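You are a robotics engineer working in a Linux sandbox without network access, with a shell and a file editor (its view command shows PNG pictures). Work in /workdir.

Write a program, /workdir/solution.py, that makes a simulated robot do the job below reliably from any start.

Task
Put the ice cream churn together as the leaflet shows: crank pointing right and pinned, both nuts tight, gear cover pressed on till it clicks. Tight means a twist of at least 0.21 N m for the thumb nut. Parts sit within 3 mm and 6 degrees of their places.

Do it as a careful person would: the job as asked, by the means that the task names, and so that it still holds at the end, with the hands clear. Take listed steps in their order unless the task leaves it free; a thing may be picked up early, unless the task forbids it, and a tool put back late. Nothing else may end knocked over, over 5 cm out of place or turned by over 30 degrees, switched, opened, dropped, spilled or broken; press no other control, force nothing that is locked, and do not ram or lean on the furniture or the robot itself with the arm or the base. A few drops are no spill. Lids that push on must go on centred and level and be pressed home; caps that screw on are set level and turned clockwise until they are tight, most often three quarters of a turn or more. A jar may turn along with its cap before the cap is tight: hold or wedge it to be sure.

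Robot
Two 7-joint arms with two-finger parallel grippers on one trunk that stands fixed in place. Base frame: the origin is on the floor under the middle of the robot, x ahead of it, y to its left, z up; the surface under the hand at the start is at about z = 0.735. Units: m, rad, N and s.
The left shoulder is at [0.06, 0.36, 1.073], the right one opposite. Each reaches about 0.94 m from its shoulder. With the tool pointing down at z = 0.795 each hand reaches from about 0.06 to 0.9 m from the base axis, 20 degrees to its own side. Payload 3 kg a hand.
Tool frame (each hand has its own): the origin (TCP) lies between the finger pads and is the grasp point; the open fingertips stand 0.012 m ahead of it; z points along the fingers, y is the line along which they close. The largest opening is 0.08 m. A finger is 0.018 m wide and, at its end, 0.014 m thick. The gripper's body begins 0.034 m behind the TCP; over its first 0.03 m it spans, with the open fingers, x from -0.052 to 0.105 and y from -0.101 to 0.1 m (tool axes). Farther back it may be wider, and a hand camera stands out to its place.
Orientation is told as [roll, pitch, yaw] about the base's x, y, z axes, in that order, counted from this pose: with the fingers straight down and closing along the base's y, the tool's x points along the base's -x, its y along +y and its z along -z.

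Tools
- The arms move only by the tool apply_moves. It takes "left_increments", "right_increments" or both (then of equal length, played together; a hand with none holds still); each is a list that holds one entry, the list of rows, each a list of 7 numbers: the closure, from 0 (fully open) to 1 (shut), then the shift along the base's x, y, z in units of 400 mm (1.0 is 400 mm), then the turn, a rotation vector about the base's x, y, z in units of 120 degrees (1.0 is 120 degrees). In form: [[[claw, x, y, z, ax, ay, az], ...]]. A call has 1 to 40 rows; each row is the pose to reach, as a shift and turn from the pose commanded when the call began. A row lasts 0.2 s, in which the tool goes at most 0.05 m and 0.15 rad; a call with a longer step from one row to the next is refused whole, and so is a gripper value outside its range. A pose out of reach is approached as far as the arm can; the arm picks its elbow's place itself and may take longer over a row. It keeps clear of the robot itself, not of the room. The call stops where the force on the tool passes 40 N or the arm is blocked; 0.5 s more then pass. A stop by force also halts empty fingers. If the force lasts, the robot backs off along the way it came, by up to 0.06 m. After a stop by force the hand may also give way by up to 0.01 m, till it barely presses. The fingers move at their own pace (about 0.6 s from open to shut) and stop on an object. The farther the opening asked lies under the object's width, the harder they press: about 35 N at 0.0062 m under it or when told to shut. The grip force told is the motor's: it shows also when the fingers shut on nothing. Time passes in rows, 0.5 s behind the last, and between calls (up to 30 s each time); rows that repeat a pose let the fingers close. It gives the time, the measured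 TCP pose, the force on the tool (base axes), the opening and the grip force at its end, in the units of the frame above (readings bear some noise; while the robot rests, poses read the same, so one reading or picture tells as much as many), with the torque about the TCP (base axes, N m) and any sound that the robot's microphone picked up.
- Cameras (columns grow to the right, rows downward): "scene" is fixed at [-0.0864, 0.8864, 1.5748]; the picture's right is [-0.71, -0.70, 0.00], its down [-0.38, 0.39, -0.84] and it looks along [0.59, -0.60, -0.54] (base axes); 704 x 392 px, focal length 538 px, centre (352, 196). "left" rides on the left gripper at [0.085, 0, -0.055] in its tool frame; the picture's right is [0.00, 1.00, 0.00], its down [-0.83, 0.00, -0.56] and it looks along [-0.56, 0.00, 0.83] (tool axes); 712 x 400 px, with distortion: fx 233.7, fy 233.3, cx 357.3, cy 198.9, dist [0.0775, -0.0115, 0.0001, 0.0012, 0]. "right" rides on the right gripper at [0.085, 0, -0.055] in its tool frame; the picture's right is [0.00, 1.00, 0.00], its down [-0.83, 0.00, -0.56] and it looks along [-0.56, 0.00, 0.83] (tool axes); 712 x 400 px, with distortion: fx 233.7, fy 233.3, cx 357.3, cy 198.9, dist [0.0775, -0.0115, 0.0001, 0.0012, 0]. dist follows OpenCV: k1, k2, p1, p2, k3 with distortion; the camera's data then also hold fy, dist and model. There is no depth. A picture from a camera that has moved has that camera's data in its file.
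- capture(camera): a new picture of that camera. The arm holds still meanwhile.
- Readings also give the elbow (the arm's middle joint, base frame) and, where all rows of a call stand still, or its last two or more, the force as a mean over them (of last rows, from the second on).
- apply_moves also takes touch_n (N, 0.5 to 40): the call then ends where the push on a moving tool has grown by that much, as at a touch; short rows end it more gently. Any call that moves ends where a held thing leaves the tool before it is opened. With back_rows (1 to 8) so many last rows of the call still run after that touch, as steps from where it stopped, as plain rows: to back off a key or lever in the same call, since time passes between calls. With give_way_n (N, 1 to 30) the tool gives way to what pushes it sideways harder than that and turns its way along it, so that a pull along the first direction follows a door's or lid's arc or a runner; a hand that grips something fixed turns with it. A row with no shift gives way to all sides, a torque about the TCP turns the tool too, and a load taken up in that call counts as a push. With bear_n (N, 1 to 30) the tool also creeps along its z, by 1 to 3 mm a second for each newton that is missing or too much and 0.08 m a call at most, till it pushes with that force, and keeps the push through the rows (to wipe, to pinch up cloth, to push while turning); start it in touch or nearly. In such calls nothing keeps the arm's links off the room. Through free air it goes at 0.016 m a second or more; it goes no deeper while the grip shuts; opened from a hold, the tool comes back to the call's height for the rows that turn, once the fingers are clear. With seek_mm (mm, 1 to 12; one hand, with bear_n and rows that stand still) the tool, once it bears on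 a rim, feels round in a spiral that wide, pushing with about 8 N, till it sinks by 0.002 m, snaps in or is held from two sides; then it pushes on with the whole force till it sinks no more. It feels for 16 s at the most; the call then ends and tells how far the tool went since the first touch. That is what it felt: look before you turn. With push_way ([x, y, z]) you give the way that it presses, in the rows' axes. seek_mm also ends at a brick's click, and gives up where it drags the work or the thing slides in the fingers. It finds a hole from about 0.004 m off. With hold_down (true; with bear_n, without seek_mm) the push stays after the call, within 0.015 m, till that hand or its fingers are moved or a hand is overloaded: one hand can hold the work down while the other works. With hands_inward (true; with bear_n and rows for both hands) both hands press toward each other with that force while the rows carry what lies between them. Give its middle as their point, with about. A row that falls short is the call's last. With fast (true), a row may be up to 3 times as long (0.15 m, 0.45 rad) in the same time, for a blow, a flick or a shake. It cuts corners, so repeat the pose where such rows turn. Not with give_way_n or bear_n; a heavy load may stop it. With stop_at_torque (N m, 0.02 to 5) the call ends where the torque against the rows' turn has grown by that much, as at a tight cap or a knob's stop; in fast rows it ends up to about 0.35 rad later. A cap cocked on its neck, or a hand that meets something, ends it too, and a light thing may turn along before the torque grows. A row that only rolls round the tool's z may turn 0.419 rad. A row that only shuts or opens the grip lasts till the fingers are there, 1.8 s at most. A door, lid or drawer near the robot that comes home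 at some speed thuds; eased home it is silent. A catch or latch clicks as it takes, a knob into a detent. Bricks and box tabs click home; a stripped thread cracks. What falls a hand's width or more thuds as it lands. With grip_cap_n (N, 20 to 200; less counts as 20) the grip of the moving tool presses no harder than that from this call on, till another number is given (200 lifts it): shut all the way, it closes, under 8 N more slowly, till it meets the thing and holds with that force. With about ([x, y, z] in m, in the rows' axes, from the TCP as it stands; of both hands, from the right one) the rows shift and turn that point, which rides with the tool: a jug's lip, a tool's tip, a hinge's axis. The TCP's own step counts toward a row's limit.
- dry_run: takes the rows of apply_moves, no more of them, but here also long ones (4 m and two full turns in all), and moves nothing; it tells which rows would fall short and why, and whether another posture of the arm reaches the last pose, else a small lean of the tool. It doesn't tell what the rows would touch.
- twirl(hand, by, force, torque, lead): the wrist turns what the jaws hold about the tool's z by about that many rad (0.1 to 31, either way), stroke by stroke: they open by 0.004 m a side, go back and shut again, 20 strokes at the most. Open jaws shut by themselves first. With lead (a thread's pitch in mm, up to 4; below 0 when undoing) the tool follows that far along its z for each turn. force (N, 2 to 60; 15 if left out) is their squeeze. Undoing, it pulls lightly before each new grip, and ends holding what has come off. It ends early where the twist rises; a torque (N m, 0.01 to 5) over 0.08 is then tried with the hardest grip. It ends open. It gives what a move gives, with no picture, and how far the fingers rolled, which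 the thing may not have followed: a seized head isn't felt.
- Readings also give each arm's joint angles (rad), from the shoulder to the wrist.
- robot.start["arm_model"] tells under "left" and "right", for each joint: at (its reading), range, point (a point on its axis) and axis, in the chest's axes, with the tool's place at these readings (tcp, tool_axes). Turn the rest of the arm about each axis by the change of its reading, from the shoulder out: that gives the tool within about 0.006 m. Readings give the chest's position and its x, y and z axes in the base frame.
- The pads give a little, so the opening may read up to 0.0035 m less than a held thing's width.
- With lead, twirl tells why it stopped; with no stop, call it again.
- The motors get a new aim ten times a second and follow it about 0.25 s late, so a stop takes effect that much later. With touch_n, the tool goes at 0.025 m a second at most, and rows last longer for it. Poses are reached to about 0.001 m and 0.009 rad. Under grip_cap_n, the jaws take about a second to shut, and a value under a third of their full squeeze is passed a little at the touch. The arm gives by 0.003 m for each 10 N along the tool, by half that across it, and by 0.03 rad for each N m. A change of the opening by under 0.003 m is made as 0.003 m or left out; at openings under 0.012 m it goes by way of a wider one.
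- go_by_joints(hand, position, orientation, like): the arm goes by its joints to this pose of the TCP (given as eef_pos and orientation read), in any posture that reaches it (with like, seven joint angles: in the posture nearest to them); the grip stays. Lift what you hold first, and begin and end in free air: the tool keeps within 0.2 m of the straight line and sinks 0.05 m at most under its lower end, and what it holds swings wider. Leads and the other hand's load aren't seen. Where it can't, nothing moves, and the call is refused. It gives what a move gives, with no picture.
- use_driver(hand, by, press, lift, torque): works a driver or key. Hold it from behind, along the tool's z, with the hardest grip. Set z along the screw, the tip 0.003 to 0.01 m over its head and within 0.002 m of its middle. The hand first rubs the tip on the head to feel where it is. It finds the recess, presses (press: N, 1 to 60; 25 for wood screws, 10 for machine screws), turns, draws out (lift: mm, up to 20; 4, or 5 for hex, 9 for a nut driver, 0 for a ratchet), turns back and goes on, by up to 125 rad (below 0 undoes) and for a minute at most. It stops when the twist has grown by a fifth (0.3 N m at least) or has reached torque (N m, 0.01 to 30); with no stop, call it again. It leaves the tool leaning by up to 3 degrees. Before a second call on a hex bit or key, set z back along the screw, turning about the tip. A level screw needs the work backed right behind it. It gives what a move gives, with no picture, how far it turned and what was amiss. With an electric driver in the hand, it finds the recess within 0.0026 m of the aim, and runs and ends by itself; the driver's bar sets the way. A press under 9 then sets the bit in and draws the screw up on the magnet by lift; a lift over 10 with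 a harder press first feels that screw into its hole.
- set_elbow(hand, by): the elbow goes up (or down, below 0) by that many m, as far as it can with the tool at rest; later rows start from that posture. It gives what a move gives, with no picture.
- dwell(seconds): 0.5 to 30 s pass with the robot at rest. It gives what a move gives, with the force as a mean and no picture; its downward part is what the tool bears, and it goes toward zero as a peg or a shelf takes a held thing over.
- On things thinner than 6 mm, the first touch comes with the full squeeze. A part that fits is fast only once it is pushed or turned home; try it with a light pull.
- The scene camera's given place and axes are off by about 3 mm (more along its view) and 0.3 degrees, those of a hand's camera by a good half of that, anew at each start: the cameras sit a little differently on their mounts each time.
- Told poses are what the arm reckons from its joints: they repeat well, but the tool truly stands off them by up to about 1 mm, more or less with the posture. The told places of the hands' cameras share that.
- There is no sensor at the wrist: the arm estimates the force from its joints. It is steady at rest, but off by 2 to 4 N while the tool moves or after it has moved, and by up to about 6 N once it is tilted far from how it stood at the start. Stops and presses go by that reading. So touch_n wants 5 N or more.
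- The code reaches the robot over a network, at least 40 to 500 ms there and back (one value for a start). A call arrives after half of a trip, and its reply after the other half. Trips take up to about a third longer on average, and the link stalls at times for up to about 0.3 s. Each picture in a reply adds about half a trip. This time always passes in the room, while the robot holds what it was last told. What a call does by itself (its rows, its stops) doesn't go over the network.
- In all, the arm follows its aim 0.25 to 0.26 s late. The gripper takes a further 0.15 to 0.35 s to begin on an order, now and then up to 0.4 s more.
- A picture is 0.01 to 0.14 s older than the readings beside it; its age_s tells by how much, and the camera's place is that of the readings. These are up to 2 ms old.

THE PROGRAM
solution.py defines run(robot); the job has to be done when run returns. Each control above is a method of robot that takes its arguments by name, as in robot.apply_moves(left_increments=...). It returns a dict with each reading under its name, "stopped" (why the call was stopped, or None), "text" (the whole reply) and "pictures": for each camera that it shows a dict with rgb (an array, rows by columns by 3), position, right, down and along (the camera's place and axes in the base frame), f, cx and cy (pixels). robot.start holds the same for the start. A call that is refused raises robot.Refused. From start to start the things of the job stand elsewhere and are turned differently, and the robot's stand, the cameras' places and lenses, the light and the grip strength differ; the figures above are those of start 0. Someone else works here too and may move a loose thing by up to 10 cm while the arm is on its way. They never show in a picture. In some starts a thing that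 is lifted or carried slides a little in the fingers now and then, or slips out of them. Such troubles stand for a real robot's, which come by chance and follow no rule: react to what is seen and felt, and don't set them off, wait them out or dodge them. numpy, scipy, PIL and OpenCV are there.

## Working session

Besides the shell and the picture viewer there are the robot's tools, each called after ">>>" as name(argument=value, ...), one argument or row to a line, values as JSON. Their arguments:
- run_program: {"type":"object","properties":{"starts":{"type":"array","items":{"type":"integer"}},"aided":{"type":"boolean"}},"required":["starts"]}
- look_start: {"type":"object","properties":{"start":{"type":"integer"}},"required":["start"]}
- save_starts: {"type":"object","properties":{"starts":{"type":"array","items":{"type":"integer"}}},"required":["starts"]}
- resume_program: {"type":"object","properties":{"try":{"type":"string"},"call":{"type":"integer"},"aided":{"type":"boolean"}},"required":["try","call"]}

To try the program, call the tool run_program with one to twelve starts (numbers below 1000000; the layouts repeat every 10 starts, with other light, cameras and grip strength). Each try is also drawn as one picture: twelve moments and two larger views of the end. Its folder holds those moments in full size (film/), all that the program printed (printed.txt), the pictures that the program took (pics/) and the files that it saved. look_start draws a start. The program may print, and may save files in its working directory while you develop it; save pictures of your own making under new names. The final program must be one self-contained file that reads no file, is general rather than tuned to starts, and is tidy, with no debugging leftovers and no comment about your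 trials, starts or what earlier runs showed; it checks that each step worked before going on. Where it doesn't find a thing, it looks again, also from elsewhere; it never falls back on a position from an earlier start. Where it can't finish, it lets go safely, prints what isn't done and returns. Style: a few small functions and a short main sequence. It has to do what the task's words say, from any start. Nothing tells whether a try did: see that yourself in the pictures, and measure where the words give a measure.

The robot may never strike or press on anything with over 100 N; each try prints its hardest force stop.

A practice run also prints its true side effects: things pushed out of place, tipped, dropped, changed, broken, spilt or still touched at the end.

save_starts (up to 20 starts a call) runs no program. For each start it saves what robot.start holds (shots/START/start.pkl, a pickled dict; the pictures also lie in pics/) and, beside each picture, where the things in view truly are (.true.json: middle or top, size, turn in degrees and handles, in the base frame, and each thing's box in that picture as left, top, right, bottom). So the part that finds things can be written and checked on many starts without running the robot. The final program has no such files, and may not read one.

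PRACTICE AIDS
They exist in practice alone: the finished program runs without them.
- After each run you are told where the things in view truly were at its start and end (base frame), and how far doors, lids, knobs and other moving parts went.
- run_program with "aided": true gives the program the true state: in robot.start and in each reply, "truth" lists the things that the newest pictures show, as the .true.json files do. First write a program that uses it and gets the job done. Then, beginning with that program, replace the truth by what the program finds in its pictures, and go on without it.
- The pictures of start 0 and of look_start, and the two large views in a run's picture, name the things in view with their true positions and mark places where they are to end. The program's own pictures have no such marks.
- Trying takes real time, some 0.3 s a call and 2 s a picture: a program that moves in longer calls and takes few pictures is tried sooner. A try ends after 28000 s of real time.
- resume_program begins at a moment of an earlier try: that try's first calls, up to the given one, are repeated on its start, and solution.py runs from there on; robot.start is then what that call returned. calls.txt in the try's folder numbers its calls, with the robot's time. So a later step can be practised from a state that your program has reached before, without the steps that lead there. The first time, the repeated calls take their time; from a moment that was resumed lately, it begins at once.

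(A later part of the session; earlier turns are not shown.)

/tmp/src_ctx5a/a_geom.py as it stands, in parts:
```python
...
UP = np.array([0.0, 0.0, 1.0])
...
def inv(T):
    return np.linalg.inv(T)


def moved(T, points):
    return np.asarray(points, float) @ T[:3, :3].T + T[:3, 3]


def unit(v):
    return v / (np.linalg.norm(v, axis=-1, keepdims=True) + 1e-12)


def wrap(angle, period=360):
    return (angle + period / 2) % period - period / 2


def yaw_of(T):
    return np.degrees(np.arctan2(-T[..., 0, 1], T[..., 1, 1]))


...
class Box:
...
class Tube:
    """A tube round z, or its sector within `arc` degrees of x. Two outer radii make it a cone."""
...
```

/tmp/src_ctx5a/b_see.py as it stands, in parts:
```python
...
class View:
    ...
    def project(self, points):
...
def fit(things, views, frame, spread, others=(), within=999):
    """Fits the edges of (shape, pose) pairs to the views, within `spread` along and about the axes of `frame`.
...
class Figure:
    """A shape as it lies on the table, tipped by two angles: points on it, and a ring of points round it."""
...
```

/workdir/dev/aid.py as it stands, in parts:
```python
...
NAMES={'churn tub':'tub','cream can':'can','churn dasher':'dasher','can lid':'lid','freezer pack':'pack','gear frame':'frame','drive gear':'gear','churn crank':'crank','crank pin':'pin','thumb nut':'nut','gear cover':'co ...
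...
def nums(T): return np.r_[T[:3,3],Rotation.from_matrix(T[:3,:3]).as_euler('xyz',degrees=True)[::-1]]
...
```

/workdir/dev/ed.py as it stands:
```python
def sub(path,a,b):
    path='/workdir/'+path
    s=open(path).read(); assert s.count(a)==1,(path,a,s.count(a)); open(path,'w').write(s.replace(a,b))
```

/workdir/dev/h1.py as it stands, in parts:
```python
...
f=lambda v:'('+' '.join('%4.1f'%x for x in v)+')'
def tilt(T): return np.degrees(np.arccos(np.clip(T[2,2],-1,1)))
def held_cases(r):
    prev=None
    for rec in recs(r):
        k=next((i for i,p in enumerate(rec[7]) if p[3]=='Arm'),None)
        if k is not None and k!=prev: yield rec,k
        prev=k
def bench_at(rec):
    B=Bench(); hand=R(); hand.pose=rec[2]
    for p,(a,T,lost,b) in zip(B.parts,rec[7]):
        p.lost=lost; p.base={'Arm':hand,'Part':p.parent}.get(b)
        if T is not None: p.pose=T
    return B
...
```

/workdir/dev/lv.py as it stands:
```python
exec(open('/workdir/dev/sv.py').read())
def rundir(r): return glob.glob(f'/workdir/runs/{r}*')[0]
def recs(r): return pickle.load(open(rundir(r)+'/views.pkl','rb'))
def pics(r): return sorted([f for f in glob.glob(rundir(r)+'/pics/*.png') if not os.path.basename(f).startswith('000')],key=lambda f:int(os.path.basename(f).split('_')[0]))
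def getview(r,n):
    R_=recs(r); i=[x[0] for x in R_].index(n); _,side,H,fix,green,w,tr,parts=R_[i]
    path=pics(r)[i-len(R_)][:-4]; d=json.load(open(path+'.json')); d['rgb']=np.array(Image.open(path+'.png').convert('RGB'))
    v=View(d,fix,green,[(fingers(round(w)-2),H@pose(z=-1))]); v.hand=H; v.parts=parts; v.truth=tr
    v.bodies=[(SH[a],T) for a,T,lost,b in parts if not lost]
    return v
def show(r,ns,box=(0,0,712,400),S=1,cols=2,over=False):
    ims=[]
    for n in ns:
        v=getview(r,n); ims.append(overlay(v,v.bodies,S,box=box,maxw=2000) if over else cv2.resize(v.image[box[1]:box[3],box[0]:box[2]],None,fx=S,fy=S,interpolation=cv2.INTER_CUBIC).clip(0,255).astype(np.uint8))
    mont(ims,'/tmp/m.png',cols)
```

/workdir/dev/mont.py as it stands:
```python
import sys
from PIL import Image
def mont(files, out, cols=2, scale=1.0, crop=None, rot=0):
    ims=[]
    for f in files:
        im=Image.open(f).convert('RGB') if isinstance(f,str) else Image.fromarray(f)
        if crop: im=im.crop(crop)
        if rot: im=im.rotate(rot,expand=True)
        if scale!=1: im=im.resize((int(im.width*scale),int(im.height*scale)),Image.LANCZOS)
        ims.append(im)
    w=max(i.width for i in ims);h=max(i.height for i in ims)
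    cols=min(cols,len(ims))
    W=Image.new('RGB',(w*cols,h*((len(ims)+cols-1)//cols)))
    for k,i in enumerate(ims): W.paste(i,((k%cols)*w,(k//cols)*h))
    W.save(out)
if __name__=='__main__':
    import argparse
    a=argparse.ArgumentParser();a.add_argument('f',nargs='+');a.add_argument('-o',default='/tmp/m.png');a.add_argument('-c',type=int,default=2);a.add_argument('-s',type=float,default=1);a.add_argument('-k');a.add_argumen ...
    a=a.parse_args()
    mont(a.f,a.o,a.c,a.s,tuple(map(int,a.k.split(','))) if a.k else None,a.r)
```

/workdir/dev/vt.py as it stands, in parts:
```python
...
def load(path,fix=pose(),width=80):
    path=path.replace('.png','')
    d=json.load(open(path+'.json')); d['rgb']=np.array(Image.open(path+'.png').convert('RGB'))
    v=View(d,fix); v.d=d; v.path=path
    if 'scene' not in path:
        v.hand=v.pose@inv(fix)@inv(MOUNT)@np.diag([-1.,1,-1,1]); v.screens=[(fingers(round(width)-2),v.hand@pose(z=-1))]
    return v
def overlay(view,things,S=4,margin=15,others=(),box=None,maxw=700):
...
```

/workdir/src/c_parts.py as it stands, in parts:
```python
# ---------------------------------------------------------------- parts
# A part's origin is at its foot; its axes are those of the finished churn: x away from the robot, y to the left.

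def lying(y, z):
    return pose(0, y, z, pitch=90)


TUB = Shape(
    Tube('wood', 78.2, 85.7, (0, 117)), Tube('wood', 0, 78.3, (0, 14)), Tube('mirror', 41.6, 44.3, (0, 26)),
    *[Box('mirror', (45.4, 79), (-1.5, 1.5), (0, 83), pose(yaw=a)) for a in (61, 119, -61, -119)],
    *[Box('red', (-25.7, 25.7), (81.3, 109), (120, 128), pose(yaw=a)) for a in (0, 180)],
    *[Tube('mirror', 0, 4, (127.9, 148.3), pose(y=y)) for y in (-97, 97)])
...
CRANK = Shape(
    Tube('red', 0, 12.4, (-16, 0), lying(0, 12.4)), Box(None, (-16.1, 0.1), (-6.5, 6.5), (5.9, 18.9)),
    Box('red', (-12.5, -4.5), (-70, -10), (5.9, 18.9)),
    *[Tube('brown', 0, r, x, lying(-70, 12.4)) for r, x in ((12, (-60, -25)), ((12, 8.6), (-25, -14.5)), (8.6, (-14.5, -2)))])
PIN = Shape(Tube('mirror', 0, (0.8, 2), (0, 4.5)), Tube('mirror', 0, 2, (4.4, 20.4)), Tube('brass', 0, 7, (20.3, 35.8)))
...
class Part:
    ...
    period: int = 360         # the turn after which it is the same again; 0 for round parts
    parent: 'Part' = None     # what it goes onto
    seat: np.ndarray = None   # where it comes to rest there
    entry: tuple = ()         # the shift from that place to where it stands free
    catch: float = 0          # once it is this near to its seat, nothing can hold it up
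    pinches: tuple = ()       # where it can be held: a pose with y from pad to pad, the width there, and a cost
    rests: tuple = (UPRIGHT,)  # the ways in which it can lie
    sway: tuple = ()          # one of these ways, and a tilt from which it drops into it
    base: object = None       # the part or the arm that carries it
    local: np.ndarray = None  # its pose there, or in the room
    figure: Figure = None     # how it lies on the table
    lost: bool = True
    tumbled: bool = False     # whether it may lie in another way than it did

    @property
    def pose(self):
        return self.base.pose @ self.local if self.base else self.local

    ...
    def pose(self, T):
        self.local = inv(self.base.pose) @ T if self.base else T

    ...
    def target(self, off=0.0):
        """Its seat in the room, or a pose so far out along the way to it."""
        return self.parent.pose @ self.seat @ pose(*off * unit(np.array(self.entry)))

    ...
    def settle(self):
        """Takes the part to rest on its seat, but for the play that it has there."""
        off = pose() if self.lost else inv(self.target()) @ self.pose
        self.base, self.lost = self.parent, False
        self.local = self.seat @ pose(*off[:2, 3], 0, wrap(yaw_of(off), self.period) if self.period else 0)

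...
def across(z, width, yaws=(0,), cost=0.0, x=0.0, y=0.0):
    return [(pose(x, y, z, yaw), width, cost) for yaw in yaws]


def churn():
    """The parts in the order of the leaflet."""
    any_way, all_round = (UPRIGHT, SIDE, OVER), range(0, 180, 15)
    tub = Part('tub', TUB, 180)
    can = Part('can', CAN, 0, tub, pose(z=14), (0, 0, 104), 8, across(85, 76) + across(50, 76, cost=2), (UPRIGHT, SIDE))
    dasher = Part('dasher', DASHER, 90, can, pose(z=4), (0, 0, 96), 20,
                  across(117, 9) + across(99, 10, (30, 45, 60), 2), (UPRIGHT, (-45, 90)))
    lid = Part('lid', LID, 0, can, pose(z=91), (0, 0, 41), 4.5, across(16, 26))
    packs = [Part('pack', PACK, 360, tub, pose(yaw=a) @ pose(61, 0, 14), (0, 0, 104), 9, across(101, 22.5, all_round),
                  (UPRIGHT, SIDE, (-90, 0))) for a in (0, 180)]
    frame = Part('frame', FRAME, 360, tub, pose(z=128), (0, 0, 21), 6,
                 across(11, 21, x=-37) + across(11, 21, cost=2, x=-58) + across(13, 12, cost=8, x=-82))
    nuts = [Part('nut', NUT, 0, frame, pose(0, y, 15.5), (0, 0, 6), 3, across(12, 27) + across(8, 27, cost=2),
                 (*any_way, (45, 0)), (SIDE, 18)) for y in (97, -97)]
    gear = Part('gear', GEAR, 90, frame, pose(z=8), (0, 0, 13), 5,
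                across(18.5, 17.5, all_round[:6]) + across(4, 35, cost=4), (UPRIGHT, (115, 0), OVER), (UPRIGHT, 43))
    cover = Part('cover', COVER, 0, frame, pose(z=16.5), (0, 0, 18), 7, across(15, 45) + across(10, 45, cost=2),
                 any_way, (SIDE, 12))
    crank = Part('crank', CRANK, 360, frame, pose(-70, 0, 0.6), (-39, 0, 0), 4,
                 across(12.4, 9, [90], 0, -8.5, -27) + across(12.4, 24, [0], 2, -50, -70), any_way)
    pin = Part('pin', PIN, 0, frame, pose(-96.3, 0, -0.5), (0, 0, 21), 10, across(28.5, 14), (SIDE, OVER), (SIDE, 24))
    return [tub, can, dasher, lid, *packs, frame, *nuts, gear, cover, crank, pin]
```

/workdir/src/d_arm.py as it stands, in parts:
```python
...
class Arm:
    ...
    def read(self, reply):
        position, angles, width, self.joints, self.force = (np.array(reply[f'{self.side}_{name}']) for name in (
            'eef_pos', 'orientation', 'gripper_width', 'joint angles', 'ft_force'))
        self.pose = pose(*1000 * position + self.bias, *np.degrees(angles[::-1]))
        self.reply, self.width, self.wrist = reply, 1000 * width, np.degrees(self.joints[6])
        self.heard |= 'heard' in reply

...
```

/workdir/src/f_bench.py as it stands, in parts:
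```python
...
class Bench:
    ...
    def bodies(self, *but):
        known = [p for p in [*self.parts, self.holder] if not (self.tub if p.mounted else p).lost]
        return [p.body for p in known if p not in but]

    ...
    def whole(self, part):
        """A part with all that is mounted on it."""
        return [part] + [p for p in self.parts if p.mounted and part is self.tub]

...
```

```bash
cd /workdir; cat dev/aid.py; cat dev/sv.py; cat dev/ed.py; cat dev/st.py; sed -n '/===== crank/,/RECOVER the pin/p' runs/033_start5/log.txt | cut -c1-200
```

```text
# ---- dev logging (never in the final file)
import pickle, time, traceback, warnings
warnings.filterwarnings('ignore')
np.set_printoptions(precision=1, suppress=True, linewidth=220)
NAMES={'churn tub':'tub','cream can':'can','churn dasher':'dasher','can lid':'lid','freezer pack':'pack','gear frame':'frame','drive gear':'gear','churn crank':'crank','crank pin':'pin','thumb nut':'nut','gear cover':'cover'}
LOG=open('log.txt','w',buffering=1); LAST={}; G={}
def L(*a): print('#%d'%(G['robot']._n-1+BASE),*a,file=LOG)
BASE=0
def nums(T): return np.r_[T[:3,3],Rotation.from_matrix(T[:3,:3]).as_euler('xyz',degrees=True)[::-1]]
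def f(v): return '('+' '.join('%.1f'%x for x in v)+')'
def tilt(T): return np.degrees(np.arccos(np.clip(T[2,2],-1,1)))
def vs(part):
    ts=[t for t in LAST.get('truth',[]) if NAMES.get(t['name'])==part.name]
    if not ts: return ''
    c=part.middle; t=min(ts,key=lambda t:np.linalg.norm(np.array(t['centre'])*1000-c))
    return 'true-est %s yaw %.0f tilt %s/%.0f'%(f(np.array(t['centre'])*1000-c),wrap(t['yaw']+90-yaw_of(part.pose),part.period) if part.period and t['tilt']<30 else 0,t['tilt'],tilt(part.pose))
def hook(cls,name,after=None,before=None):
    old=getattr(cls,name)
    def new(s,*a,**k):
        b=before(s,*a,**k) if before else None
        r=old(s,*a,**k)
        if after: after(s,r,b,*a,**k)
        return r
    setattr(cls,name,new)
def _read(s,r,b,reply):
    G['robot']=s.robot
    x={k:reply[k] for k in reply if k not in ('text','truth','pictures','stopped','t','arm_model','taken') and not k.startswith(('left_','right_','chest','stop')) and 'joints allow' not in k}
    if x or reply.get('stopped'): L('   ',s.side[0],f(nums(s.pose)),'F',f(reply[s.side+'_ft_force']),'w%.1f'%s.width,(reply.get('stopped') or '').split('): ')[-1].replace('the force on the tool changed by as much as was asked','TOUCH;').split(';')[0][:45],x or '')
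hook(Arm,'read',_read)
def look(s):
    r=s.robot.capture(camera=s.side); LAST.clear(); LAST.update(r); a=s.aim; s.locate(r['pictures'][s.side]); d=s.pose[:3,3]-a[:3,3]
    if np.linalg.norm(d)>2.5: L('  OFFSET',f(d))
    v=View(r['pictures'][s.side], s.fix, s.green, [(fingers(round(s.width) - 2), s.pose @ pose(z=-1))])
    G.setdefault('views',[]).append((G['robot']._n-1+BASE,s.side,s.pose,s.fix,s.green,s.width,r.get('truth'),[(p.name,p.pose if p.local is not None else None,p.lost,type(p.base).__name__) for p in G['job'].bench.parts]))
    return v
Arm.look=look
pre=lambda s,p,*a,**k: p.pose if p.local is not None else None
hook(Bench,'find',lambda s,r,b,p,v,near=None:L('find',p.name,'wide' if near is None else 'near','LOST' if p.lost else f(p.middle)+' yaw %.0f tilt %.0f '%(yaw_of(p.pose),tilt(p.pose))+(vs(p) if near is not None or p.name=='tub' else '')) if p.lost or b is not None else 0,pre)
hook(Bench,'measure',lambda s,r,b,p,v,sp:L('  meas',p.name,'q%.2f'%r,'d',f(nums(inv(b)@p.pose)[:4]),vs(p)),pre)
hook(Bench,'measure_lean',lambda s,r,b,p,v:L('  LEAN',p.name,f(nums(inv(b)@p.pose)),vs(p)) if abs(tilt(b)-tilt(p.pose))+abs(b[2,3]-p.pose[2,3])>0.01 else 0,pre)
hook(Bench,'measure_held',lambda s,r,b,p,v:L('  held',p.name,'q%.2f'%r,'d',f(nums(inv(p.base.pose)@p.pose@inv(b)@p.base.pose)),vs(p)),pre)
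hook(Bench,'measure_churn',lambda s,r,b,*a:L('  churn d',f(nums(inv(b)@s.tub.pose)[[0,1,3]]),vs(s.tub).split(' tilt')[0]),lambda s,*a:s.tub.pose)
hook(Bench,'check',lambda s,r,b,v:L('CHECK lost',[p.name for p in s.parts if p.lost]) if r else 0)
hook(Job,'take',lambda s,r,b,p,plan:L('  took w%.1f'%plan.arm.width),lambda s,p,plan:L('take',p.name,plan.arm.side,f(nums(p.pose@plan.grip)),'->',f(nums(plan.end@plan.grip)),'cpu %.0f'%time.process_time()))
hook(Job,'put_down',None,lambda s,p,T:L('PUT DOWN',p.name,f(T[:3,3]),'tilt %.0f'%tilt(T)))
hook(Job,'insert',lambda s,r,b,p,t:L('  in',p.name,f(nums(inv(p.target()@t)@p.pose))))
hook(Arm,'bear',lambda s,r,b,w,n,**k:L('  BEAR',n,'moved',f(s.pose[:3,3]-b[:3,3])) if np.linalg.norm(s.pose[:3,3]-b[:3,3])>1.5 else 0,lambda s,*a,**k:s.pose)
hook(Arm,'untwist',None,lambda s:L('UNTWIST',s.side,f(s.joints)))
def _rec(s):
    m=traceback.format_exc().strip().split('\n')[-1].split('Setback: ')[-1][:110]; L('RECOVER',m); k=(G.get('part'),m); G[k]=G.get(k,0)+1
    if G[k]>=G.get('limit',4): pickle.dump(G.get('views'),open('views.pkl','wb')); raise SystemExit('dev stop: '+m)
hook(Job,'recover',None,_rec)
def save(job,part):
    G['job']=job; B=job.bench; things=B.parts+[B.leaflet,B.holder]; n=G['robot']._n-1+BASE
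    tip=lambda p:next((t for t in [(0,0),*p.rests] if p.figure is Figure(p.shape,p.period,*t)),None) if p.figure else None
    pickle.dump((n,B.parts.index(part),[(p.local,p.mounted,p.lost,tip(p),p.tumbled) for p in things],[(a.fix,a.aim,a.opening,a.green,a.bias) for a in job.arms]),open(f'state_{n}.pkl','wb'))
    pickle.dump(G.get('views'),open('views.pkl','wb'))
def start(job,part): G['part']=part; G['job']=job; L('=====',part.name,'t=%.0f'%max(a.reply['t'] for a in job.arms),'cpu %.0f'%time.process_time())
hook(Job,'achieve',None,start)
hook(Job,'survey',lambda s,r,b:save(s,G['part']),lambda s:save(s,G['part']))
hook(Job,'park',lambda s,r,b:pickle.dump(G.get('views'),open('views.pkl','wb')))
def restore(robot,STATE):
    global BASE
    cal=Arm.calibrate; Arm.calibrate=lambda s,p:0
    class Q: start=dict(robot.start,pictures={'left':0,'right':0}); _n=1
    G['robot']=Q; job=Job(Q); Arm.calibrate=cal; B=job.bench
    BASE,i,ps,ar=pickle.loads(STATE); G['job']=job; G['robot']=robot; BASE+=1-robot._n; G['part']=B.parts[i]
    for p,(T,m,lost,tip,tu) in zip(B.parts+[B.leaflet,B.holder],ps): p.local,p.base,p.lost,p.figure,p.tumbled=T,p.parent if m else None,lost,tip and Figure(p.shape,p.period,*tip),tu
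    for a,(fx,aim,o,g,bias) in zip(job.arms,ar): a.robot,a.fix,a.aim,a.pose,a.opening,a.green,a.bias=robot,fx,aim,aim,o,g,bias
    return job,i
def go_on(robot,STATE,last=99):
    job,i=restore(robot,STATE)
    for part in job.bench.parts[i:last]:
        if not job.achieve(part): print('Not done',part.name); break
    job.park()
exec(open('/workdir/dev/vt.py').read())
class R: pass
def survey_data(n,run='020'):
    out,start=pickle.load(open(f'/workdir/runs/{run}_start{n}/survey.pkl','rb'))
    r=R(); r.start=start; arms={s:Arm(r,s) for s in('left','right')}
    for s in arms: arms[s].calibrate(start['pictures'][s])
    views=[View(pic,fix,arms[side].green,[(fingers(round(w)-2),H@pose(z=-1))]) for side,H,fix,w,tr,pic in out]
    things={}
    for tr in [start['truth']]+[o[4] for o in out]:
        for t in tr:
            if t['name'] in NAMES: things[(t['name'],tuple(t['centre']))]=truthpose(t)
    return views,list(things.values()),start
SH=dict(tub=TUB,can=CAN,dasher=DASHER,lid=LID,pack=PACK,frame=FRAME,gear=GEAR,crank=CRANK,pin=PIN,nut=NUT,cover=COVER,leaflet=LEAFLET)
PER=dict(tub=180,can=0,dasher=90,lid=0,pack=360,frame=360,gear=90,crank=360,pin=0,nut=0,cover=0,leaflet=360)
def sub(path,a,b):
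    path='/workdir/'+path
    s=open(path).read(); assert s.count(a)==1,(path,a,s.count(a)); open(path,'w').write(s.replace(a,b))
import sys; print('STATE=',repr(open(sys.argv[1],'rb').read()))
#353 ===== crank t=1159 cpu 132
#353 take crank right (652.2 -128.9 755.4 105.3 -6.0 0.0) -> (646.3 53.2 884.0 94.2 -6.0 0.0) cpu 133
#356   meas crank q0.84 d (-0.6 0.1 0.0 0.2) true-est (-0.0 -0.5 -0.4) yaw -1 tilt 0/0
#359   meas crank q0.77 d (-0.2 -0.1 0.0 -0.1) true-est (0.2 -0.4 -0.4) yaw -1 tilt 0/0
#363   took w9.6
#367   held crank q0.49 d (-0.2 -0.1 -0.2 0.2 -0.2 -0.0) true-est (0.8 -0.2 0.6) yaw -1 tilt 1/0
#367   churn d (-0.1 0.5 -0.0) true-est (1.5 -0.1 -0.2) yaw -0
#369     r (612.5 52.0 884.2 93.2 -5.5 0.5) F (0.4 1.8 -3.7) w9.6 TOUCH 
#370   BEAR 8 moved (25.1 2.7 0.1)
#371   BEAR 8 moved (7.7 0.6 -0.6)
#372   in crank (-0.8 1.0 -0.8 0.9 -0.2 -0.2)
#376   OFFSET (1.8 -1.2 1.3)
#376   meas crank q0.41 d (0.6 -0.8 0.0 -0.5) true-est (-0.1 -0.2 -3.0) yaw -1 tilt 4/0
#376 ===== pin t=1204 cpu 135
#376 take pin right (623.1 -68.2 771.1 52.7 -18.0 0.0) -> (624.7 78.3 898.6 49.2 -18.0 0.0) cpu 138
#379   meas pin q0.67 d (-0.0 -2.7 0.0 -0.0) true-est (0.7 -1.5 -0.0) yaw 0 tilt 0/0
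#382   meas pin q0.62 d (0.4 0.5 0.0 -0.0) true-est (1.0 -1.0 -0.0) yaw 0 tilt 0/0
#386   took w13.5
#390   held pin q0.72 d (1.0 -0.1 -1.7 -0.0 -2.7 -0.1) true-est (-0.8 -2.7 1.4) yaw 0 tilt 0/3
#390   churn d (0.4 1.0 0.4) true-est (1.2 -1.2 -0.2) yaw -0
#392     r (624.3 78.1 917.4 49.0 -15.5 0.6) F (1.6 2.0 -0.5) w13.5 TOUCH 
#396   held pin q0.68 d (0.1 -0.0 0.0 -0.0 0.0 -0.0) true-est (-1.1 -2.6 2.2) yaw 0 tilt 4/0
#396   churn d (-0.2 0.1 0.2) true-est (1.5 -1.2 -0.2) yaw -1
#398     r (623.7 76.9 916.9 49.1 -15.2 0.6) F (3.0 2.1 0.7) w13.5 TOUCH 
#402   held pin q0.65 d (0.1 0.0 -0.0 -0.0 0.0 -0.0) true-est (-0.6 -2.8 1.9) yaw 0 tilt 5/1
#402   churn d (-0.3 0.1 0.0) true-est (1.8 -1.3 -0.2) yaw -1
#404     r (624.8 77.7 916.8 53.8 -15.6 0.2) F (1.1 2.7 0.9) w13.8 TOUCH 
#408   held pin q0.64 d (0.0 0.0 -0.1 -0.0 0.0 -0.0) true-est (-1.1 -3.2 2.4) yaw 0 tilt 5/0
#408   churn d (0.1 -0.0 0.0) true-est (1.8 -1.3 -0.2) yaw -1
#410     r (622.4 76.9 917.6 44.9 -15.3 0.3) F (0.5 2.8 0.1) w13.8 TOUCH 
#414   held pin q0.66 d (0.1 -0.0 0.0 -0.0 0.0 -0.0) true-est (-1.2 -2.6 2.0) yaw 0 tilt 5/1
#414   churn d (0.2 0.0 -0.0) true-est (1.6 -1.3 -0.2) yaw -1
#416     r (623.7 78.7 916.7 49.4 -15.5 0.7) F (0.6 0.6 0.2) w13.5 TOUCH 
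#420   held pin q0.70 d (0.1 0.0 0.1 -0.0 0.0 -0.0) true-est (-1.4 -2.5 2.1) yaw 0 tilt 5/0
#420   churn d (0.0 -0.0 -0.1) true-est (1.5 -1.3 -0.2) yaw -1
#422     r (624.4 76.3 916.8 49.1 -15.4 0.6) F (2.1 1.6 0.8) w13.5 TOUCH 
#424 RECOVER the pin does not go in
```

```bash
cd /workdir; cat > dev/h2.py <<'EOF'
# table of hypotheses for held parts
import sys
args=sys.argv[1:]; sys.argv=['x']
src=open('/workdir/dev/h1.py').read().split("if __name__")[0]; exec(src)
for r in args[1:]:
    for rec,k in held_cases(r):
        B=bench_at(rec); p=B.parts[k]
        if args[0]!='all' and p.name not in args[0]: continue
        v=getview(r,rec[0]); H=rec[2]; T0=p.pose
        ts=[t for t in rec[6] or [] if NAMES.get(t['name'])==p.name]
        if not ts: continue
        t=min(ts,key=lambda t:np.linalg.norm(np.array(t['centre'])*1000-p.middle))
        U=pose(*H[:3,3],yaw_of(H)); out=[]
        for sp in [(0.4,0.2,0.4,0,0.3,0.3),(0.4,0.2,3,0,0.3,0.3),(1.5,0.4,3,1,3.5,2.5)]:
            m,q=fit([(p.shape,T0)],[v],U,sp,B.bodies(p)); T=m@T0
            e=(np.array(t['centre'])*1000-moved(T,p.shape.middle))@U[:3,:3]
            out.append('q%.2f e%s p%4.1f'%(q,f(e),nums(inv(U)@m@U)[4]))
        e0=(np.array(t['centre'])*1000-p.middle)@U[:3,:3]
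        print(r[-10:-7]+r[-1],'%3d %-6s'%(rec[0],p.name),'e0',f(e0),'|',' | '.join(out),'t%d/%.0f L%.0f'%(t['tilt'],tilt(T0),nums(H)[4]))
EOF
python3 dev/h2.py pin,cover,gear,nut,lid 025_start0 025_start1 025_start2 025_start3 025_start5 033_start1 033_start3 033_start5 032 2>&1 | sort -k3,3 -s | cut -c1-200
```

```text
0250 379 cover  e0 ( 0.0  0.8  0.1) | q0.41 e(-0.1  0.8 -0.1) p 0.2 | q0.41 e( 0.0  0.9 -0.2) p 0.2 | q0.53 e(-0.8  1.0  1.3) p 2.8 t0/0 L-8
0252 287 cover  e0 ( 1.4  0.4  1.0) | q0.37 e( 1.3  0.3  1.1) p 0.3 | q0.37 e( 1.3  0.3  1.1) p 0.3 | q0.44 e(-0.5  0.1  1.3) p 2.2 t0/0 L-8
0331 290 cover  e0 ( 0.1  0.7  0.3) | q0.45 e(-0.0  0.7  0.2) p 0.1 | q0.45 e(-0.0  0.7  0.1) p 0.0 | q0.51 e(-2.1  0.5  2.2) p 2.6 t0/0 L-12
0333 350 cover  e0 ( 0.3 -0.0  0.6) | q0.35 e( 0.8  0.0  1.6) p 0.1 | q0.35 e( 0.4  0.0  1.8) p-0.0 | q0.48 e(-1.5 -0.1  1.9) p 2.7 t0/0 L-6
0335 344 cover  e0 ( 0.7 -0.8  0.3) | q0.45 e( 1.5 -0.8  1.3) p-0.2 | q0.45 e( 1.2 -0.8  1.5) p-0.3 | q0.58 e( 0.1 -0.9  1.2) p 2.7 t0/0 L-6
2 533 cover  e0 ( 0.5  0.3  0.6) | q0.53 e( 0.6  0.2  1.3) p 0.0 | q0.54 e( 0.2  0.3  1.6) p-0.1 | q0.64 e(-0.4  0.4  1.4) p-4.1 t102/102 L-30
2 566 cover  e0 ( 2.9 -0.1 -0.3) | q0.51 e( 2.8 -0.2 -0.3) p 0.1 | q0.52 e( 2.8 -0.2  0.8) p-0.0 | q0.51 e( 2.6 -0.3  1.1) p-0.7 t90/90 L46
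2 601 cover  e0 ( 3.4 -0.6 -0.3) | q0.53 e( 3.0 -0.7 -0.4) p 0.1 | q0.53 e( 3.0 -0.7 -0.6) p 0.1 | q0.55 e( 3.1 -0.7 -0.7) p 0.4 t90/90 L46
2 635 cover  e0 ( 0.8  0.6  1.3) | q0.58 e( 0.3  0.7  1.6) p-0.5 | q0.57 e( 0.4  0.7  1.7) p-0.4 | q0.70 e(-2.4  0.7  1.2) p-1.6 t1/0 L-48
0250 360 gear   e0 ( 1.2  0.1  0.5) | q0.64 e( 0.9  0.5  0.4) p-0.0 | q0.64 e( 0.9  0.5  0.4) p-0.0 | q0.67 e( 0.1  0.5  0.9) p 0.4 t0/0 L-8
0252 268 gear   e0 ( 1.2  0.2 -0.3) | q0.57 e( 1.1  0.2  0.0) p-0.0 | q0.57 e( 0.9  0.2  0.1) p-0.0 | q0.59 e( 0.5  0.2  0.4) p 0.1 t0/0 L-8
0331 270 gear   e0 (-0.3  0.3 -0.3) | q0.64 e(-0.2  0.3  0.2) p 0.0 | q0.65 e(-0.4  0.3  0.4) p 0.0 | q0.65 e(-0.6  0.4  0.6) p 0.3 t0/0 L-6
0333 330 gear   e0 (-0.2 -1.1  0.5) | q0.53 e(-0.1 -1.1  0.8) p 0.0 | q0.53 e(-0.3 -1.1  0.9) p 0.0 | q0.54 e(-0.4 -1.2  1.1) p 0.7 t0/0 L-5
0335 324 gear   e0 ( 1.3 -1.1 -0.5) | q0.68 e( 1.3 -1.0  0.2) p-0.0 | q0.70 e( 1.1 -1.0  0.4) p-0.0 | q0.71 e( 0.7 -1.0  0.6) p 0.3 t0/0 L-6
2 513 gear   e0 ( 1.0  0.8 -0.8) | q0.66 e( 1.1  0.8  0.2) p-0.0 | q0.70 e( 0.6  0.8  0.6) p-0.0 | q0.71 e(-0.0  0.8  1.0) p-0.1 t0/0 L-6
0250  85 lid    e0 ( 1.0 -0.2 -0.0) | q0.63 e( 0.6 -0.3 -0.3) p 0.2 | q0.64 e( 0.7 -0.3 -0.5) p 0.3 | q0.66 e( 0.8 -0.4 -0.5) p 0.7 t0/0 L-0
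0251 116 lid    e0 (-0.6  0.2  0.1) | q0.54 e(-1.0  0.2  0.2) p 0.1 | q0.54 e(-1.0  0.2  0.2) p 0.1 | q0.55 e(-1.1  0.2  0.3) p 0.3 t0/0 L-8
0252 121 lid    e0 ( 0.4 -0.9  0.5) | q0.65 e( 0.5 -0.8  1.1) p 0.3 | q0.66 e( 0.4 -0.8  1.3) p 0.3 | q0.68 e( 0.5 -0.7  1.2) p 0.7 t0/0 L0
0253 108 lid    e0 ( 0.9  1.0  0.2) | q0.55 e( 1.1  1.0  0.4) p-0.0 | q0.55 e( 1.1  1.0  0.4) p-0.1 | q0.55 e( 1.1  1.0  0.4) p-0.1 t0/0 L0
0255 126 lid    e0 ( 0.8 -0.0 -2.9) | q0.39 e( 1.5 -0.0 -1.9) p-0.2 | q0.67 e( 0.4 -0.0  0.6) p 0.0 | q0.68 e( 0.3 -0.0  0.7) p-0.0 t0/0 L0
0331  89 lid    e0 ( 0.3 -0.2 -0.0) | q0.57 e(-0.1 -0.1 -0.3) p 0.3 | q0.56 e(-0.1 -0.1 -0.4) p 0.3 | q0.59 e(-0.1 -0.1 -0.4) p 0.8 t0/0 L0
0333 120 lid    e0 ( 0.6  0.2  0.2) | q0.55 e( 0.9  0.3  0.6) p 0.0 | q0.55 e( 0.9  0.3  0.8) p-0.0 | q0.56 e( 0.9  0.3  0.8) p-0.2 t0/0 L-0
0335 120 lid    e0 ( 1.2  0.9 -0.1) | q0.61 e( 0.8  0.8  0.4) p 0.3 | q0.63 e( 0.7  0.8  0.7) p 0.3 | q0.65 e( 0.7  0.8  0.7) p 0.7 t0/0 L1
0250 277 nut    e0 ( 0.4 -0.7 -0.5) | q0.65 e( 0.2 -0.6 -0.8) p 0.2 | q0.65 e( 0.3 -0.6 -0.9) p 0.2 | q0.69 e( 0.4 -0.5 -0.9) p 1.4 t0/0 L-17
0250 295 nut    e0 ( 1.3 -0.9  0.2) | q0.64 e( 1.1 -0.9  0.2) p 0.0 | q0.64 e( 1.1 -0.9  0.2) p 0.0 | q0.71 e( 1.0 -0.9  0.2) p 1.8 t1/1 L-0
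0250 322 nut    e0 (-0.4  0.0  0.4) | q0.65 e(-0.6 -0.0  0.1) p 0.0 | q0.65 e(-0.4 -0.0 -0.1) p 0.0 | q0.68 e( 0.0 -0.0 -0.5) p 1.6 t0/0 L0
0252  24 nut    e0 ( 1.6  0.5 -0.4) | q0.53 e( 1.4  0.5 -0.3) p 0.1 | q0.54 e( 1.3  0.6  0.1) p 0.0 | q0.66 e( 0.5  0.3  0.6) p 2.0 t0/0 L0
0252 203 nut    e0 ( 1.5  0.0  0.4) | q0.61 e( 1.4  0.0  0.6) p 0.0 | q0.63 e( 1.3  0.0  0.7) p 0.0 | q0.71 e( 1.0  0.0  0.9) p 2.0 t0/0 L-0
0252 234 nut    e0 ( 1.7 -0.5 -0.2) | q0.58 e( 1.7 -0.5  0.0) p 0.1 | q0.59 e( 1.5 -0.5  0.4) p 0.0 | q0.69 e( 1.2 -0.5  0.5) p 2.0 t0/0 L-0
0253 476 nut    e0 ( 0.2  0.5  0.3) | q0.63 e( 0.0  0.6  0.1) p 0.1 | q0.62 e( 0.1  0.6  0.0) p 0.1 | q0.67 e( 0.3  0.6  0.0) p 1.7 t0/0 L-0
0255  24 nut    e0 ( 1.3  0.3 -1.2) | q0.57 e( 1.8  0.3 -0.2) p 0.1 | q0.65 e( 1.2  0.3  0.3) p 0.2 | q0.75 e( 1.1  0.2  0.5) p 1.6 t0/0 L-8
0255 208 nut    e0 ( 1.2  0.4 -0.6) | q0.55 e( 1.3  0.3 -0.4) p 0.1 | q0.56 e( 1.1  0.3 -0.1) p 0.1 | q0.64 e( 1.0  0.3  0.0) p 1.8 t0/0 L-0
0255 241 nut    e0 ( 1.3  1.0  0.7) | q0.57 e( 1.3  0.8  0.9) p 0.1 | q0.58 e( 1.2  0.8  1.0) p 0.1 | q0.65 e( 1.3  0.6  1.0) p 1.7 t0/0 L0
0331 179 nut    e0 (-1.3  0.1 -0.4) | q0.57 e(-1.4  0.1 -0.6) p 0.1 | q0.57 e(-1.3  0.1 -0.7) p 0.1 | q0.60 e(-0.9  0.1 -0.8) p 1.0 t0/0 L-13
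0331 225 nut    e0 (-0.3  0.7  0.6) | q0.64 e(-0.7  0.7  0.2) p 0.1 | q0.64 e(-0.4  0.7 -0.1) p 0.1 | q0.70 e(-0.2  0.6 -0.2) p 1.6 t0/0 L-0
0333  24 nut    e0 ( 0.8  0.8  0.2) | q0.59 e( 0.7  0.8  0.1) p 0.0 | q0.58 e( 0.7  0.8  0.1) p 0.0 | q0.65 e( 0.6  0.8  0.1) p 1.8 t0/0 L-0
0333 212 nut    e0 (-0.4  0.3 -0.5) | q0.63 e(-0.3  0.3 -0.3) p 0.0 | q0.63 e(-0.4  0.3 -0.2) p 0.0 | q0.68 e(-0.1  0.3 -0.4) p 1.7 t0/0 L0
0333 285 nut    e0 ( 0.4  0.6  0.3) | q0.64 e( 0.2  0.5  0.3) p 0.1 | q0.65 e( 0.2  0.5  0.4) p 0.1 | q0.70 e( 0.0  0.5  0.5) p 1.6 t0/0 L-0
0335  24 nut    e0 ( 1.0  0.9  0.2) | q0.63 e( 1.0  0.8  0.3) p 0.2 | q0.63 e( 0.9  0.8  0.3) p 0.2 | q0.67 e( 1.0  0.7  0.4) p 1.5 t0/0 L-6
0335 244 nut    e0 ( 1.0  0.1  0.7) | q0.63 e( 0.8  0.1  0.5) p 0.1 | q0.63 e( 0.9  0.1  0.4) p 0.1 | q0.71 e( 1.0  0.1  0.4) p 1.7 t0/0 L-0
0335 285 nut    e0 ( 0.3  0.2  0.5) | q0.64 e( 0.5  0.1  0.9) p 0.1 | q0.65 e( 0.2  0.1  1.1) p 0.1 | q0.67 e( 0.8  0.1  0.8) p 1.8 t0/0 L0
2 396 nut    e0 (-1.1 -0.3 -1.2) | q0.60 e(-0.4 -0.3 -1.1) p 0.1 | q0.60 e(-0.7 -0.3  1.7) p 0.1 | q0.65 e(-0.2 -0.3 -1.2) p 1.6 t108/108 L48
2 428 nut    e0 (-1.1  1.0  1.1) | q0.67 e(-1.3  1.0  1.7) p-0.1 | q0.67 e(-1.2  1.0  1.7) p-0.1 | q0.70 e(-1.2  1.0  1.7) p-1.0 t1/0 L-47
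2 470 nut    e0 (-0.0 -0.0  0.3) | q0.61 e( 0.0 -0.0  0.5) p 0.0 | q0.62 e(-0.1 -0.0  0.6) p 0.0 | q0.65 e(-1.0 -0.0  1.3) p-2.2 t0/0 L0
0250 442 pin    e0 ( 0.4 -0.2 -5.2) | q0.32 e( 0.5 -0.1 -5.0) p 0.0 | q0.62 e( 0.5 -0.0  1.5) p 0.0 | q0.69 e(-0.1  0.1  1.6) p-2.3 t1/0 L-16
0252 329 pin    e0 ( 2.0 -0.4  0.1) | q0.56 e( 2.0 -0.5  0.1) p 0.0 | q0.56 e( 2.0 -0.5  0.2) p 0.0 | q0.60 e( 2.6 -0.6  0.2) p 1.8 t1/0 L-16
0253 522 pin    e0 (-0.7 -0.2  1.0) | q0.55 e(-0.5 -0.1  1.3) p-0.0 | q0.56 e(-0.7 -0.1  1.7) p-0.0 | q0.64 e(-0.9  0.1  1.7) p-0.8 t0/0 L0
0253 540 pin    e0 (-0.1 -0.2 -0.7) | q0.57 e( 0.1 -0.2 -0.3) p-0.0 | q0.61 e(-0.2 -0.2  0.1) p-0.0 | q0.65 e(-0.8 -0.2  0.4) p-0.8 t1/0 L-1
0253 558 pin    e0 (-0.3  0.0 -0.3) | q0.52 e( 0.0 -0.1  0.2) p 0.0 | q0.61 e(-0.4 -0.1  0.9) p-0.0 | q0.65 e(-0.6 -0.2  1.0) p-0.6 t1/0 L-0
0253 576 pin    e0 (-0.2  0.1 -0.4) | q0.37 e(-0.1  0.2 -0.4) p 0.0 | q0.60 e(-0.2  0.2  1.2) p-0.0 | q0.63 e(-0.4  0.3  1.3) p-0.2 t1/0 L0
0253 594 pin    e0 (-0.8 -0.6  0.4) | q0.33 e(-0.5 -0.5  0.9) p 0.0 | q0.38 e(-0.8 -0.5  1.4) p-0.0 | q0.59 e(-1.0  0.0  1.4) p-0.6 t1/0 L0
0253 612 pin    e0 (-0.0  0.2 -0.0) | q0.47 e( 0.2 -0.0  0.3) p-0.0 | q0.53 e(-0.1 -0.0  0.9) p-0.0 | q0.64 e(-0.5 -0.2  1.1) p-0.9 t1/0 L0
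0255 326 pin    e0 (-1.9 -0.2  0.9) | q0.69 e(-1.5 -0.3  1.4) p 0.0 | q0.71 e(-1.9 -0.3  1.8) p 0.0 | q0.73 e(-1.5 -0.3  1.5) p-0.2 t0/0 L0
0331 333 pin    e0 (-1.6  0.5  0.9) | q0.51 e(-1.6  0.4  0.9) p 0.0 | q0.52 e(-1.6  0.4  1.0) p 0.0 | q0.71 e(-0.2  0.1  1.1) p 3.0 t0/0 L-12
0333 393 pin    e0 ( 0.4 -1.1  0.9) | q0.70 e( 0.4 -1.1  1.0) p 0.0 | q0.71 e( 0.4 -1.1  1.0) p 0.0 | q0.71 e( 0.3 -1.1  1.0) p 0.3 t0/0 L-18
0335 390 pin    e0 (-0.3 -1.3  0.3) | q0.71 e(-0.1 -1.2  0.7) p 0.0 | q0.74 e(-0.2 -1.2  0.9) p 0.0 | q0.77 e( 0.6 -1.2  0.7) p 1.3 t0/0 L-18
2 714 pin    e0 (-1.0  1.1 -0.6) | q0.72 e(-0.7  1.1  0.1) p 0.0 | q0.77 e(-1.0  1.1  0.4) p-0.0 | q0.82 e(-0.5  1.0  0.2) p-0.2 t91/90 L-12
2 748 pin    e0 (-2.0  0.1 -0.3) | q0.73 e(-2.0  0.1 -0.3) p 0.0 | q0.73 e(-2.0  0.1 -0.3) p 0.0 | q0.74 e(-1.9  0.1 -0.3) p 0.4 t1/0 L-48
```

```bash
cd /workdir; cat > /tmp/e1.py <<'EOF'
exec(open('/workdir/dev/ed.py').read())
sub('src/c_parts.py','''    Tube('red', 0, 12.4, (-16, 0), lying(0, 12.4)), Box(None, (-16.1, 0.1), (-6.5, 6.5), (5.9, 18.9)),
    Box('red', (-12.5, -4.5), (-70, -10), (5.9, 18.9)),
    *[Tube('brown', 0, r, x, lying(-70, 12.4)) for r, x in ((12, (-60, -25)), ((12, 8.6), (-25, -14.5)), (8.6, (-14.5, -2)))])''',
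'''    Tube('red', 0, 12.4, (-16, 0), pose(pitch=90)), Box(None, (-16.1, 0.1), (-6.5, 6.5), (-6.5, 6.5)),
    Box('red', (-12.5, -4.5), (-70, -10), (-6.5, 6.5)),
    *[Tube('brown', 0, r, x, pose(y=-70, pitch=90))
      for r, x in ((12, (-60, -25)), ((12, 8.6), (-25, -14.5)), (8.6, (-14.5, -2)))])''')
sub('src/c_parts.py','''
def lying(y, z):
    return pose(0, y, z, pitch=90)


TUB''','''
TUB''')
sub('src/c_parts.py',"# A part's origin is at its foot; its axes are those of the finished churn: x away from the robot, y to the left.","# A part's axes are those of the finished churn: x away from the robot, y to the left.")
sub('src/c_parts.py','''pose(-70, 0, 0.6), (-39, 0, 0), 4,
                 across(12.4, 9, [90], 0, -8.5, -27) + across(12.4, 24, [0], 2, -50, -70), any_way)''','''pose(-70, 0, 13), (-39, 0, 0), 4,
                 across(0, 9, [90], 0, -8.5, -27) + across(0, 24, [0], 2, -50, -70), any_way, sag=4)''')
sub('src/c_parts.py','''    base: object = None ''','''    sag: float = 0            # the roll at which it hangs on its seat
    base: object = None ''')
sub('src/c_parts.py','''wrap(yaw_of(off), self.period) if self.period else 0)''','''wrap(yaw_of(off), self.period) if self.period else 0, 0, self.sag)''')
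EOF
cp -r src /tmp/src_ctx6a; python3 /tmp/e1.py; cat dev/vt.py | head -40; python3 - <<'EOF'
import pickle
R=pickle.load(open('/workdir/runs/033_start5/views.pkl','rb'))
r=[x for x in R if x[0]==390][0]
for t in r[6]: print(t)
EOF
```

```text
import sys, json, glob, time, os, pickle
sys.path.insert(0,'/workdir/dev')
from PIL import Image
from mont import mont
for f in sorted(glob.glob('/workdir/src/*.py')): exec(compile(open(f).read(),f,'exec'))
np.set_printoptions(precision=1,suppress=True,linewidth=200)
MOUNT=np.eye(4); MOUNT[:3,:3]=np.array([[0,1,0],[-0.8268,0,-0.5625],[-0.5625,0,0.8268]]).T; MOUNT[:3,3]=[85,0,-55]
def nums(T): return np.r_[T[:3,3],Rotation.from_matrix(T[:3,:3]).as_euler('xyz',degrees=True)[::-1]]
def load(path,fix=pose(),width=80):
    path=path.replace('.png','')
    d=json.load(open(path+'.json')); d['rgb']=np.array(Image.open(path+'.png').convert('RGB'))
    v=View(d,fix); v.d=d; v.path=path
    if 'scene' not in path:
        v.hand=v.pose@inv(fix)@inv(MOUNT)@np.diag([-1.,1,-1,1]); v.screens=[(fingers(round(width)-2),v.hand@pose(z=-1))]
    return v
def overlay(view,things,S=4,margin=15,others=(),box=None,maxw=700):
    uv=view.project(visible_edges(view,things,others,view.eye,9999)[0]); H,W=view.image.shape[:2]
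    if len(uv)==0 and not box: return np.zeros((10,10,3),np.uint8)
    if box: x0,y0,x1,y1=box
    else: x0,y0=np.maximum(uv.min(0)-margin,0).astype(int); x1,y1=np.minimum(uv.max(0)+margin,[W,H]).astype(int)
    S=min(S,maxw/max(x1-x0,y1-y0))
    im=cv2.resize(view.image[y0:y1,x0:x1],None,fx=S,fy=S,interpolation=cv2.INTER_CUBIC).clip(0,255).astype(np.uint8)
    for u in (uv-[x0,y0]+0.5)*S-0.5: cv2.circle(im,tuple(np.round(u*16).astype(int)),12 if S>2 else 7,(255,0,255),-1,cv2.LINE_AA,4)
    return im
NAMES={'churn tub':'tub','cream can':'can','churn dasher':'dasher','can lid':'lid','freezer pack':'pack','gear frame':'frame','drive gear':'gear','churn crank':'crank','crank pin':'pin','thumb nut':'nut','gear cover':'cover','leaflet':'leaflet'}
OFF={'frame':(30,0),'crank':(30,35),'pack':(10,0),'leaflet':(-96,0)}
def truthpose(t):
    n=NAMES[t['name']]; return n,pose(t['centre'][0]*1000,t['centre'][1]*1000,t['foot_top_z'][0]*1000,t['yaw']+90)@pose(*OFF.get(n,(0,0)))
def startthings(s):
    out={}
    for c in ('scene','left','right'):
        for t in json.load(open(f'/workdir/shots/{s}/pics/000_{c}.true.json'))['things']:
            if t['name'] in NAMES: out[(t['name'],tuple(t['centre']))]=truthpose(t)
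    return [list(x) for x in out.values()]
class FakeRobot:
    def __init__(s,n): s.start=pickle.load(open(f'/workdir/shots/{n}/start.pkl','rb'))
{'name': 'churn tub', 'centre': [0.725, 0.087, 0.809], 'size': [0.22, 0.169, 0.148], 'yaw': -86.0, 'tilt': 0, 'foot_top_z': [0.735, 0.883]}
{'name': 'cream can', 'centre': [0.724, 0.087, 0.798], 'size': [0.076, 0.076, 0.098], 'yaw': -149.0, 'tilt': 0, 'foot_top_z': [0.749, 0.847]}
{'name': 'churn dasher', 'centre': [0.725, 0.086, 0.817], 'size': [0.067, 0.067, 0.128], 'yaw': -85.0, 'tilt': 0, 'foot_top_z': [0.753, 0.881]}
{'name': 'can lid', 'centre': [0.725, 0.087, 0.851], 'size': [0.084, 0.084, 0.022], 'yaw': -142.0, 'tilt': 0, 'foot_top_z': [0.84, 0.862]}
{'name': 'freezer pack', 'centre': [0.674, 0.084, 0.804], 'size': [0.122, 0.046, 0.11], 'yaw': 94.0, 'tilt': 0, 'foot_top_z': [0.749, 0.859]}
{'name': 'freezer pack', 'centre': [0.775, 0.089, 0.804], 'size': [0.122, 0.046, 0.11], 'yaw': -85.0, 'tilt': 0, 'foot_top_z': [0.749, 0.859]}
{'name': 'gear frame', 'centre': [0.693, 0.085, 0.873], 'size': [0.222, 0.155, 0.021], 'yaw': -86.0, 'tilt': 0, 'foot_top_z': [0.863, 0.884]}
{'name': 'drive gear', 'centre': [0.724, 0.087, 0.884], 'size': [0.035, 0.035, 0.026], 'yaw': -86.0, 'tilt': 0, 'foot_top_z': [0.871, 0.897]}
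{'name': 'churn crank', 'centre': [0.625, 0.045, 0.873], 'size': [0.095, 0.062, 0.025], 'yaw': -86.0, 'tilt': 4, 'foot_top_z': [0.857, 0.889]}
{'name': 'crank pin', 'centre': [0.627, 0.079, 0.924], 'size': [0.015, 0.015, 0.035], 'yaw': -93.0, 'tilt': 0, 'foot_top_z': [0.906, 0.941]}
{'name': 'thumb nut', 'centre': [0.731, -0.01, 0.88], 'size': [0.028, 0.028, 0.018], 'yaw': -105.0, 'tilt': 0, 'foot_top_z': [0.871, 0.889]}
{'name': 'thumb nut', 'centre': [0.718, 0.184, 0.88], 'size': [0.028, 0.028, 0.018], 'yaw': -142.0, 'tilt': 0, 'foot_top_z': [0.871, 0.889]}
{'name': 'gear cover', 'centre': [0.725, 0.087, 0.892], 'size': [0.046, 0.046, 0.025], 'yaw': -99.0, 'tilt': 0, 'foot_top_z': [0.88, 0.905]}
{'name': 'leaflet', 'centre': [1.058, 0.039, 0.868], 'size': [0.42, 0.193, 0.265], 'yaw': -95.0, 'tilt': 0, 'foot_top_z': [0.735, 1.0]}
```

```bash
cd /workdir; cat > dev/h3.py <<'EOF'
# pin against hole at the first hover over the churn
import sys
args=sys.argv[1:]; sys.argv=['x']
src=open('/workdir/dev/h1.py').read().split("if __name__")[0]; exec(src)
ims=[]
for r in args:
    for rec,k in held_cases(r):
        B=bench_at(rec); p=B.parts[k]
        if p.name!='pin' or p.pose[2,3]<880: continue
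        v=getview(r,rec[0]); H=rec[2]; T0=p.pose; U=pose(*H[:3,3],yaw_of(H))
        tr=lambda n:[np.array(t['centre'])*1000 for t in rec[6] if NAMES.get(t['name'])==n]
        nuts=sorted(tr('nut'),key=lambda c:c[1]); mid=np.mean(nuts+tr('tub')+tr('cover')+tr('gear'),axis=0); w=unit(nuts[1]-nuts[0])
        hole=mid+96.3*np.array([-w[1],w[0],0]); pin=tr('pin')[0]
        cr=B.parts[-2]; B.tub.figure=Figure(TUB,180,0,0); tub0=B.tub.pose
        cr.lost=True; cr.settle()
        out=[]
        for sp in [(0.4,0.2,0.4,0,0.3,0.3),(1.5,0.4,3,0,0.3,0.3)]:
            m,q=fit([(p.shape,T0)],[v],U,sp,B.bodies(p)); e=(pin-moved(m@T0,p.shape.middle))@U[:3,:3]; out.append('pin q%.2f %s'%(q,f(e[:2])))
        for things,within in [(B.whole(B.tub),60),([B.parts[6]],60),([B.parts[6]],20),([B.parts[6],cr],25)]:
            m,q=fit([x.body for x in things],[v],pose(*p.target()[:3,3]),(2,2,0.6,0,0,1),B.bodies(*things),within)
            e=(hole-(m@p.target())[:3,3])@U[:3,:3]; out.append('hole q%.2f %s'%(q,f(e[:2])))
            if within==60 and len(things)>1: m0=m
        print(r[-10:-7]+r[-1],rec[0],' | '.join(out))
        B.tub.pose=m0@tub0; uv=v.project(p.target()[:3,3]+20*UP).astype(int)
        ims.append(overlay(v,B.bodies(),3,box=(uv[0]-70,max(0,uv[1]-100),uv[0]+70,uv[1]+40)))
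mont(ims,'/tmp/m.png',4)
EOF
python3 dev/h3.py 025_start0 025_start2 025_start3 025_start5 033_start1 033_start3 033_start5 032
```

```text
0250 442 pin q0.32 ( 0.5 -0.1) | pin q0.64 ( 0.9  0.1) | hole q0.54 ( 0.2 -0.3) | hole q0.76 ( 0.5 -0.0) | hole q0.78 ( 0.5 -0.0) | hole q0.69 ( 0.8 -0.2)
0252 329 pin q0.56 ( 2.0 -0.5) | pin q0.56 ( 1.9 -0.6) | hole q0.47 ( 2.3 -0.0) | hole q0.67 ( 2.4  0.3) | hole q0.59 ( 2.3  0.4) | hole q0.57 ( 2.4  0.3)
0331 333 pin q0.51 (-1.6  0.4) | pin q0.54 (-1.5  0.2) | hole q0.65 (-0.6 -0.6) | hole q0.81 (-0.4 -0.2) | hole q0.85 (-0.3 -0.2) | hole q0.74 (-0.2 -0.2)
0333 393 pin q0.70 ( 0.4 -1.1) | pin q0.71 ( 0.2 -1.1) | hole q0.48 ( 0.0 -1.4) | hole q0.69 ( 0.3 -1.2) | hole q0.72 ( 0.4 -1.2) | hole q0.65 ( 0.5 -1.2)
0335 390 pin q0.71 (-0.1 -1.2) | pin q0.75 (-0.1 -1.1) | hole q0.67 ( 1.3 -1.8) | hole q0.85 ( 1.3 -1.3) | hole q0.82 ( 1.4 -1.3) | hole q0.75 ( 1.3 -1.4)
2 748 pin q0.73 (-2.0  0.1) | pin q0.73 (-1.9  0.1) | hole q0.68 (-1.8 -0.2) | hole q0.82 (-1.2 -0.2) | hole q0.69 (-1.2 -0.1) | hole q0.80 (-0.8 -0.2)
```

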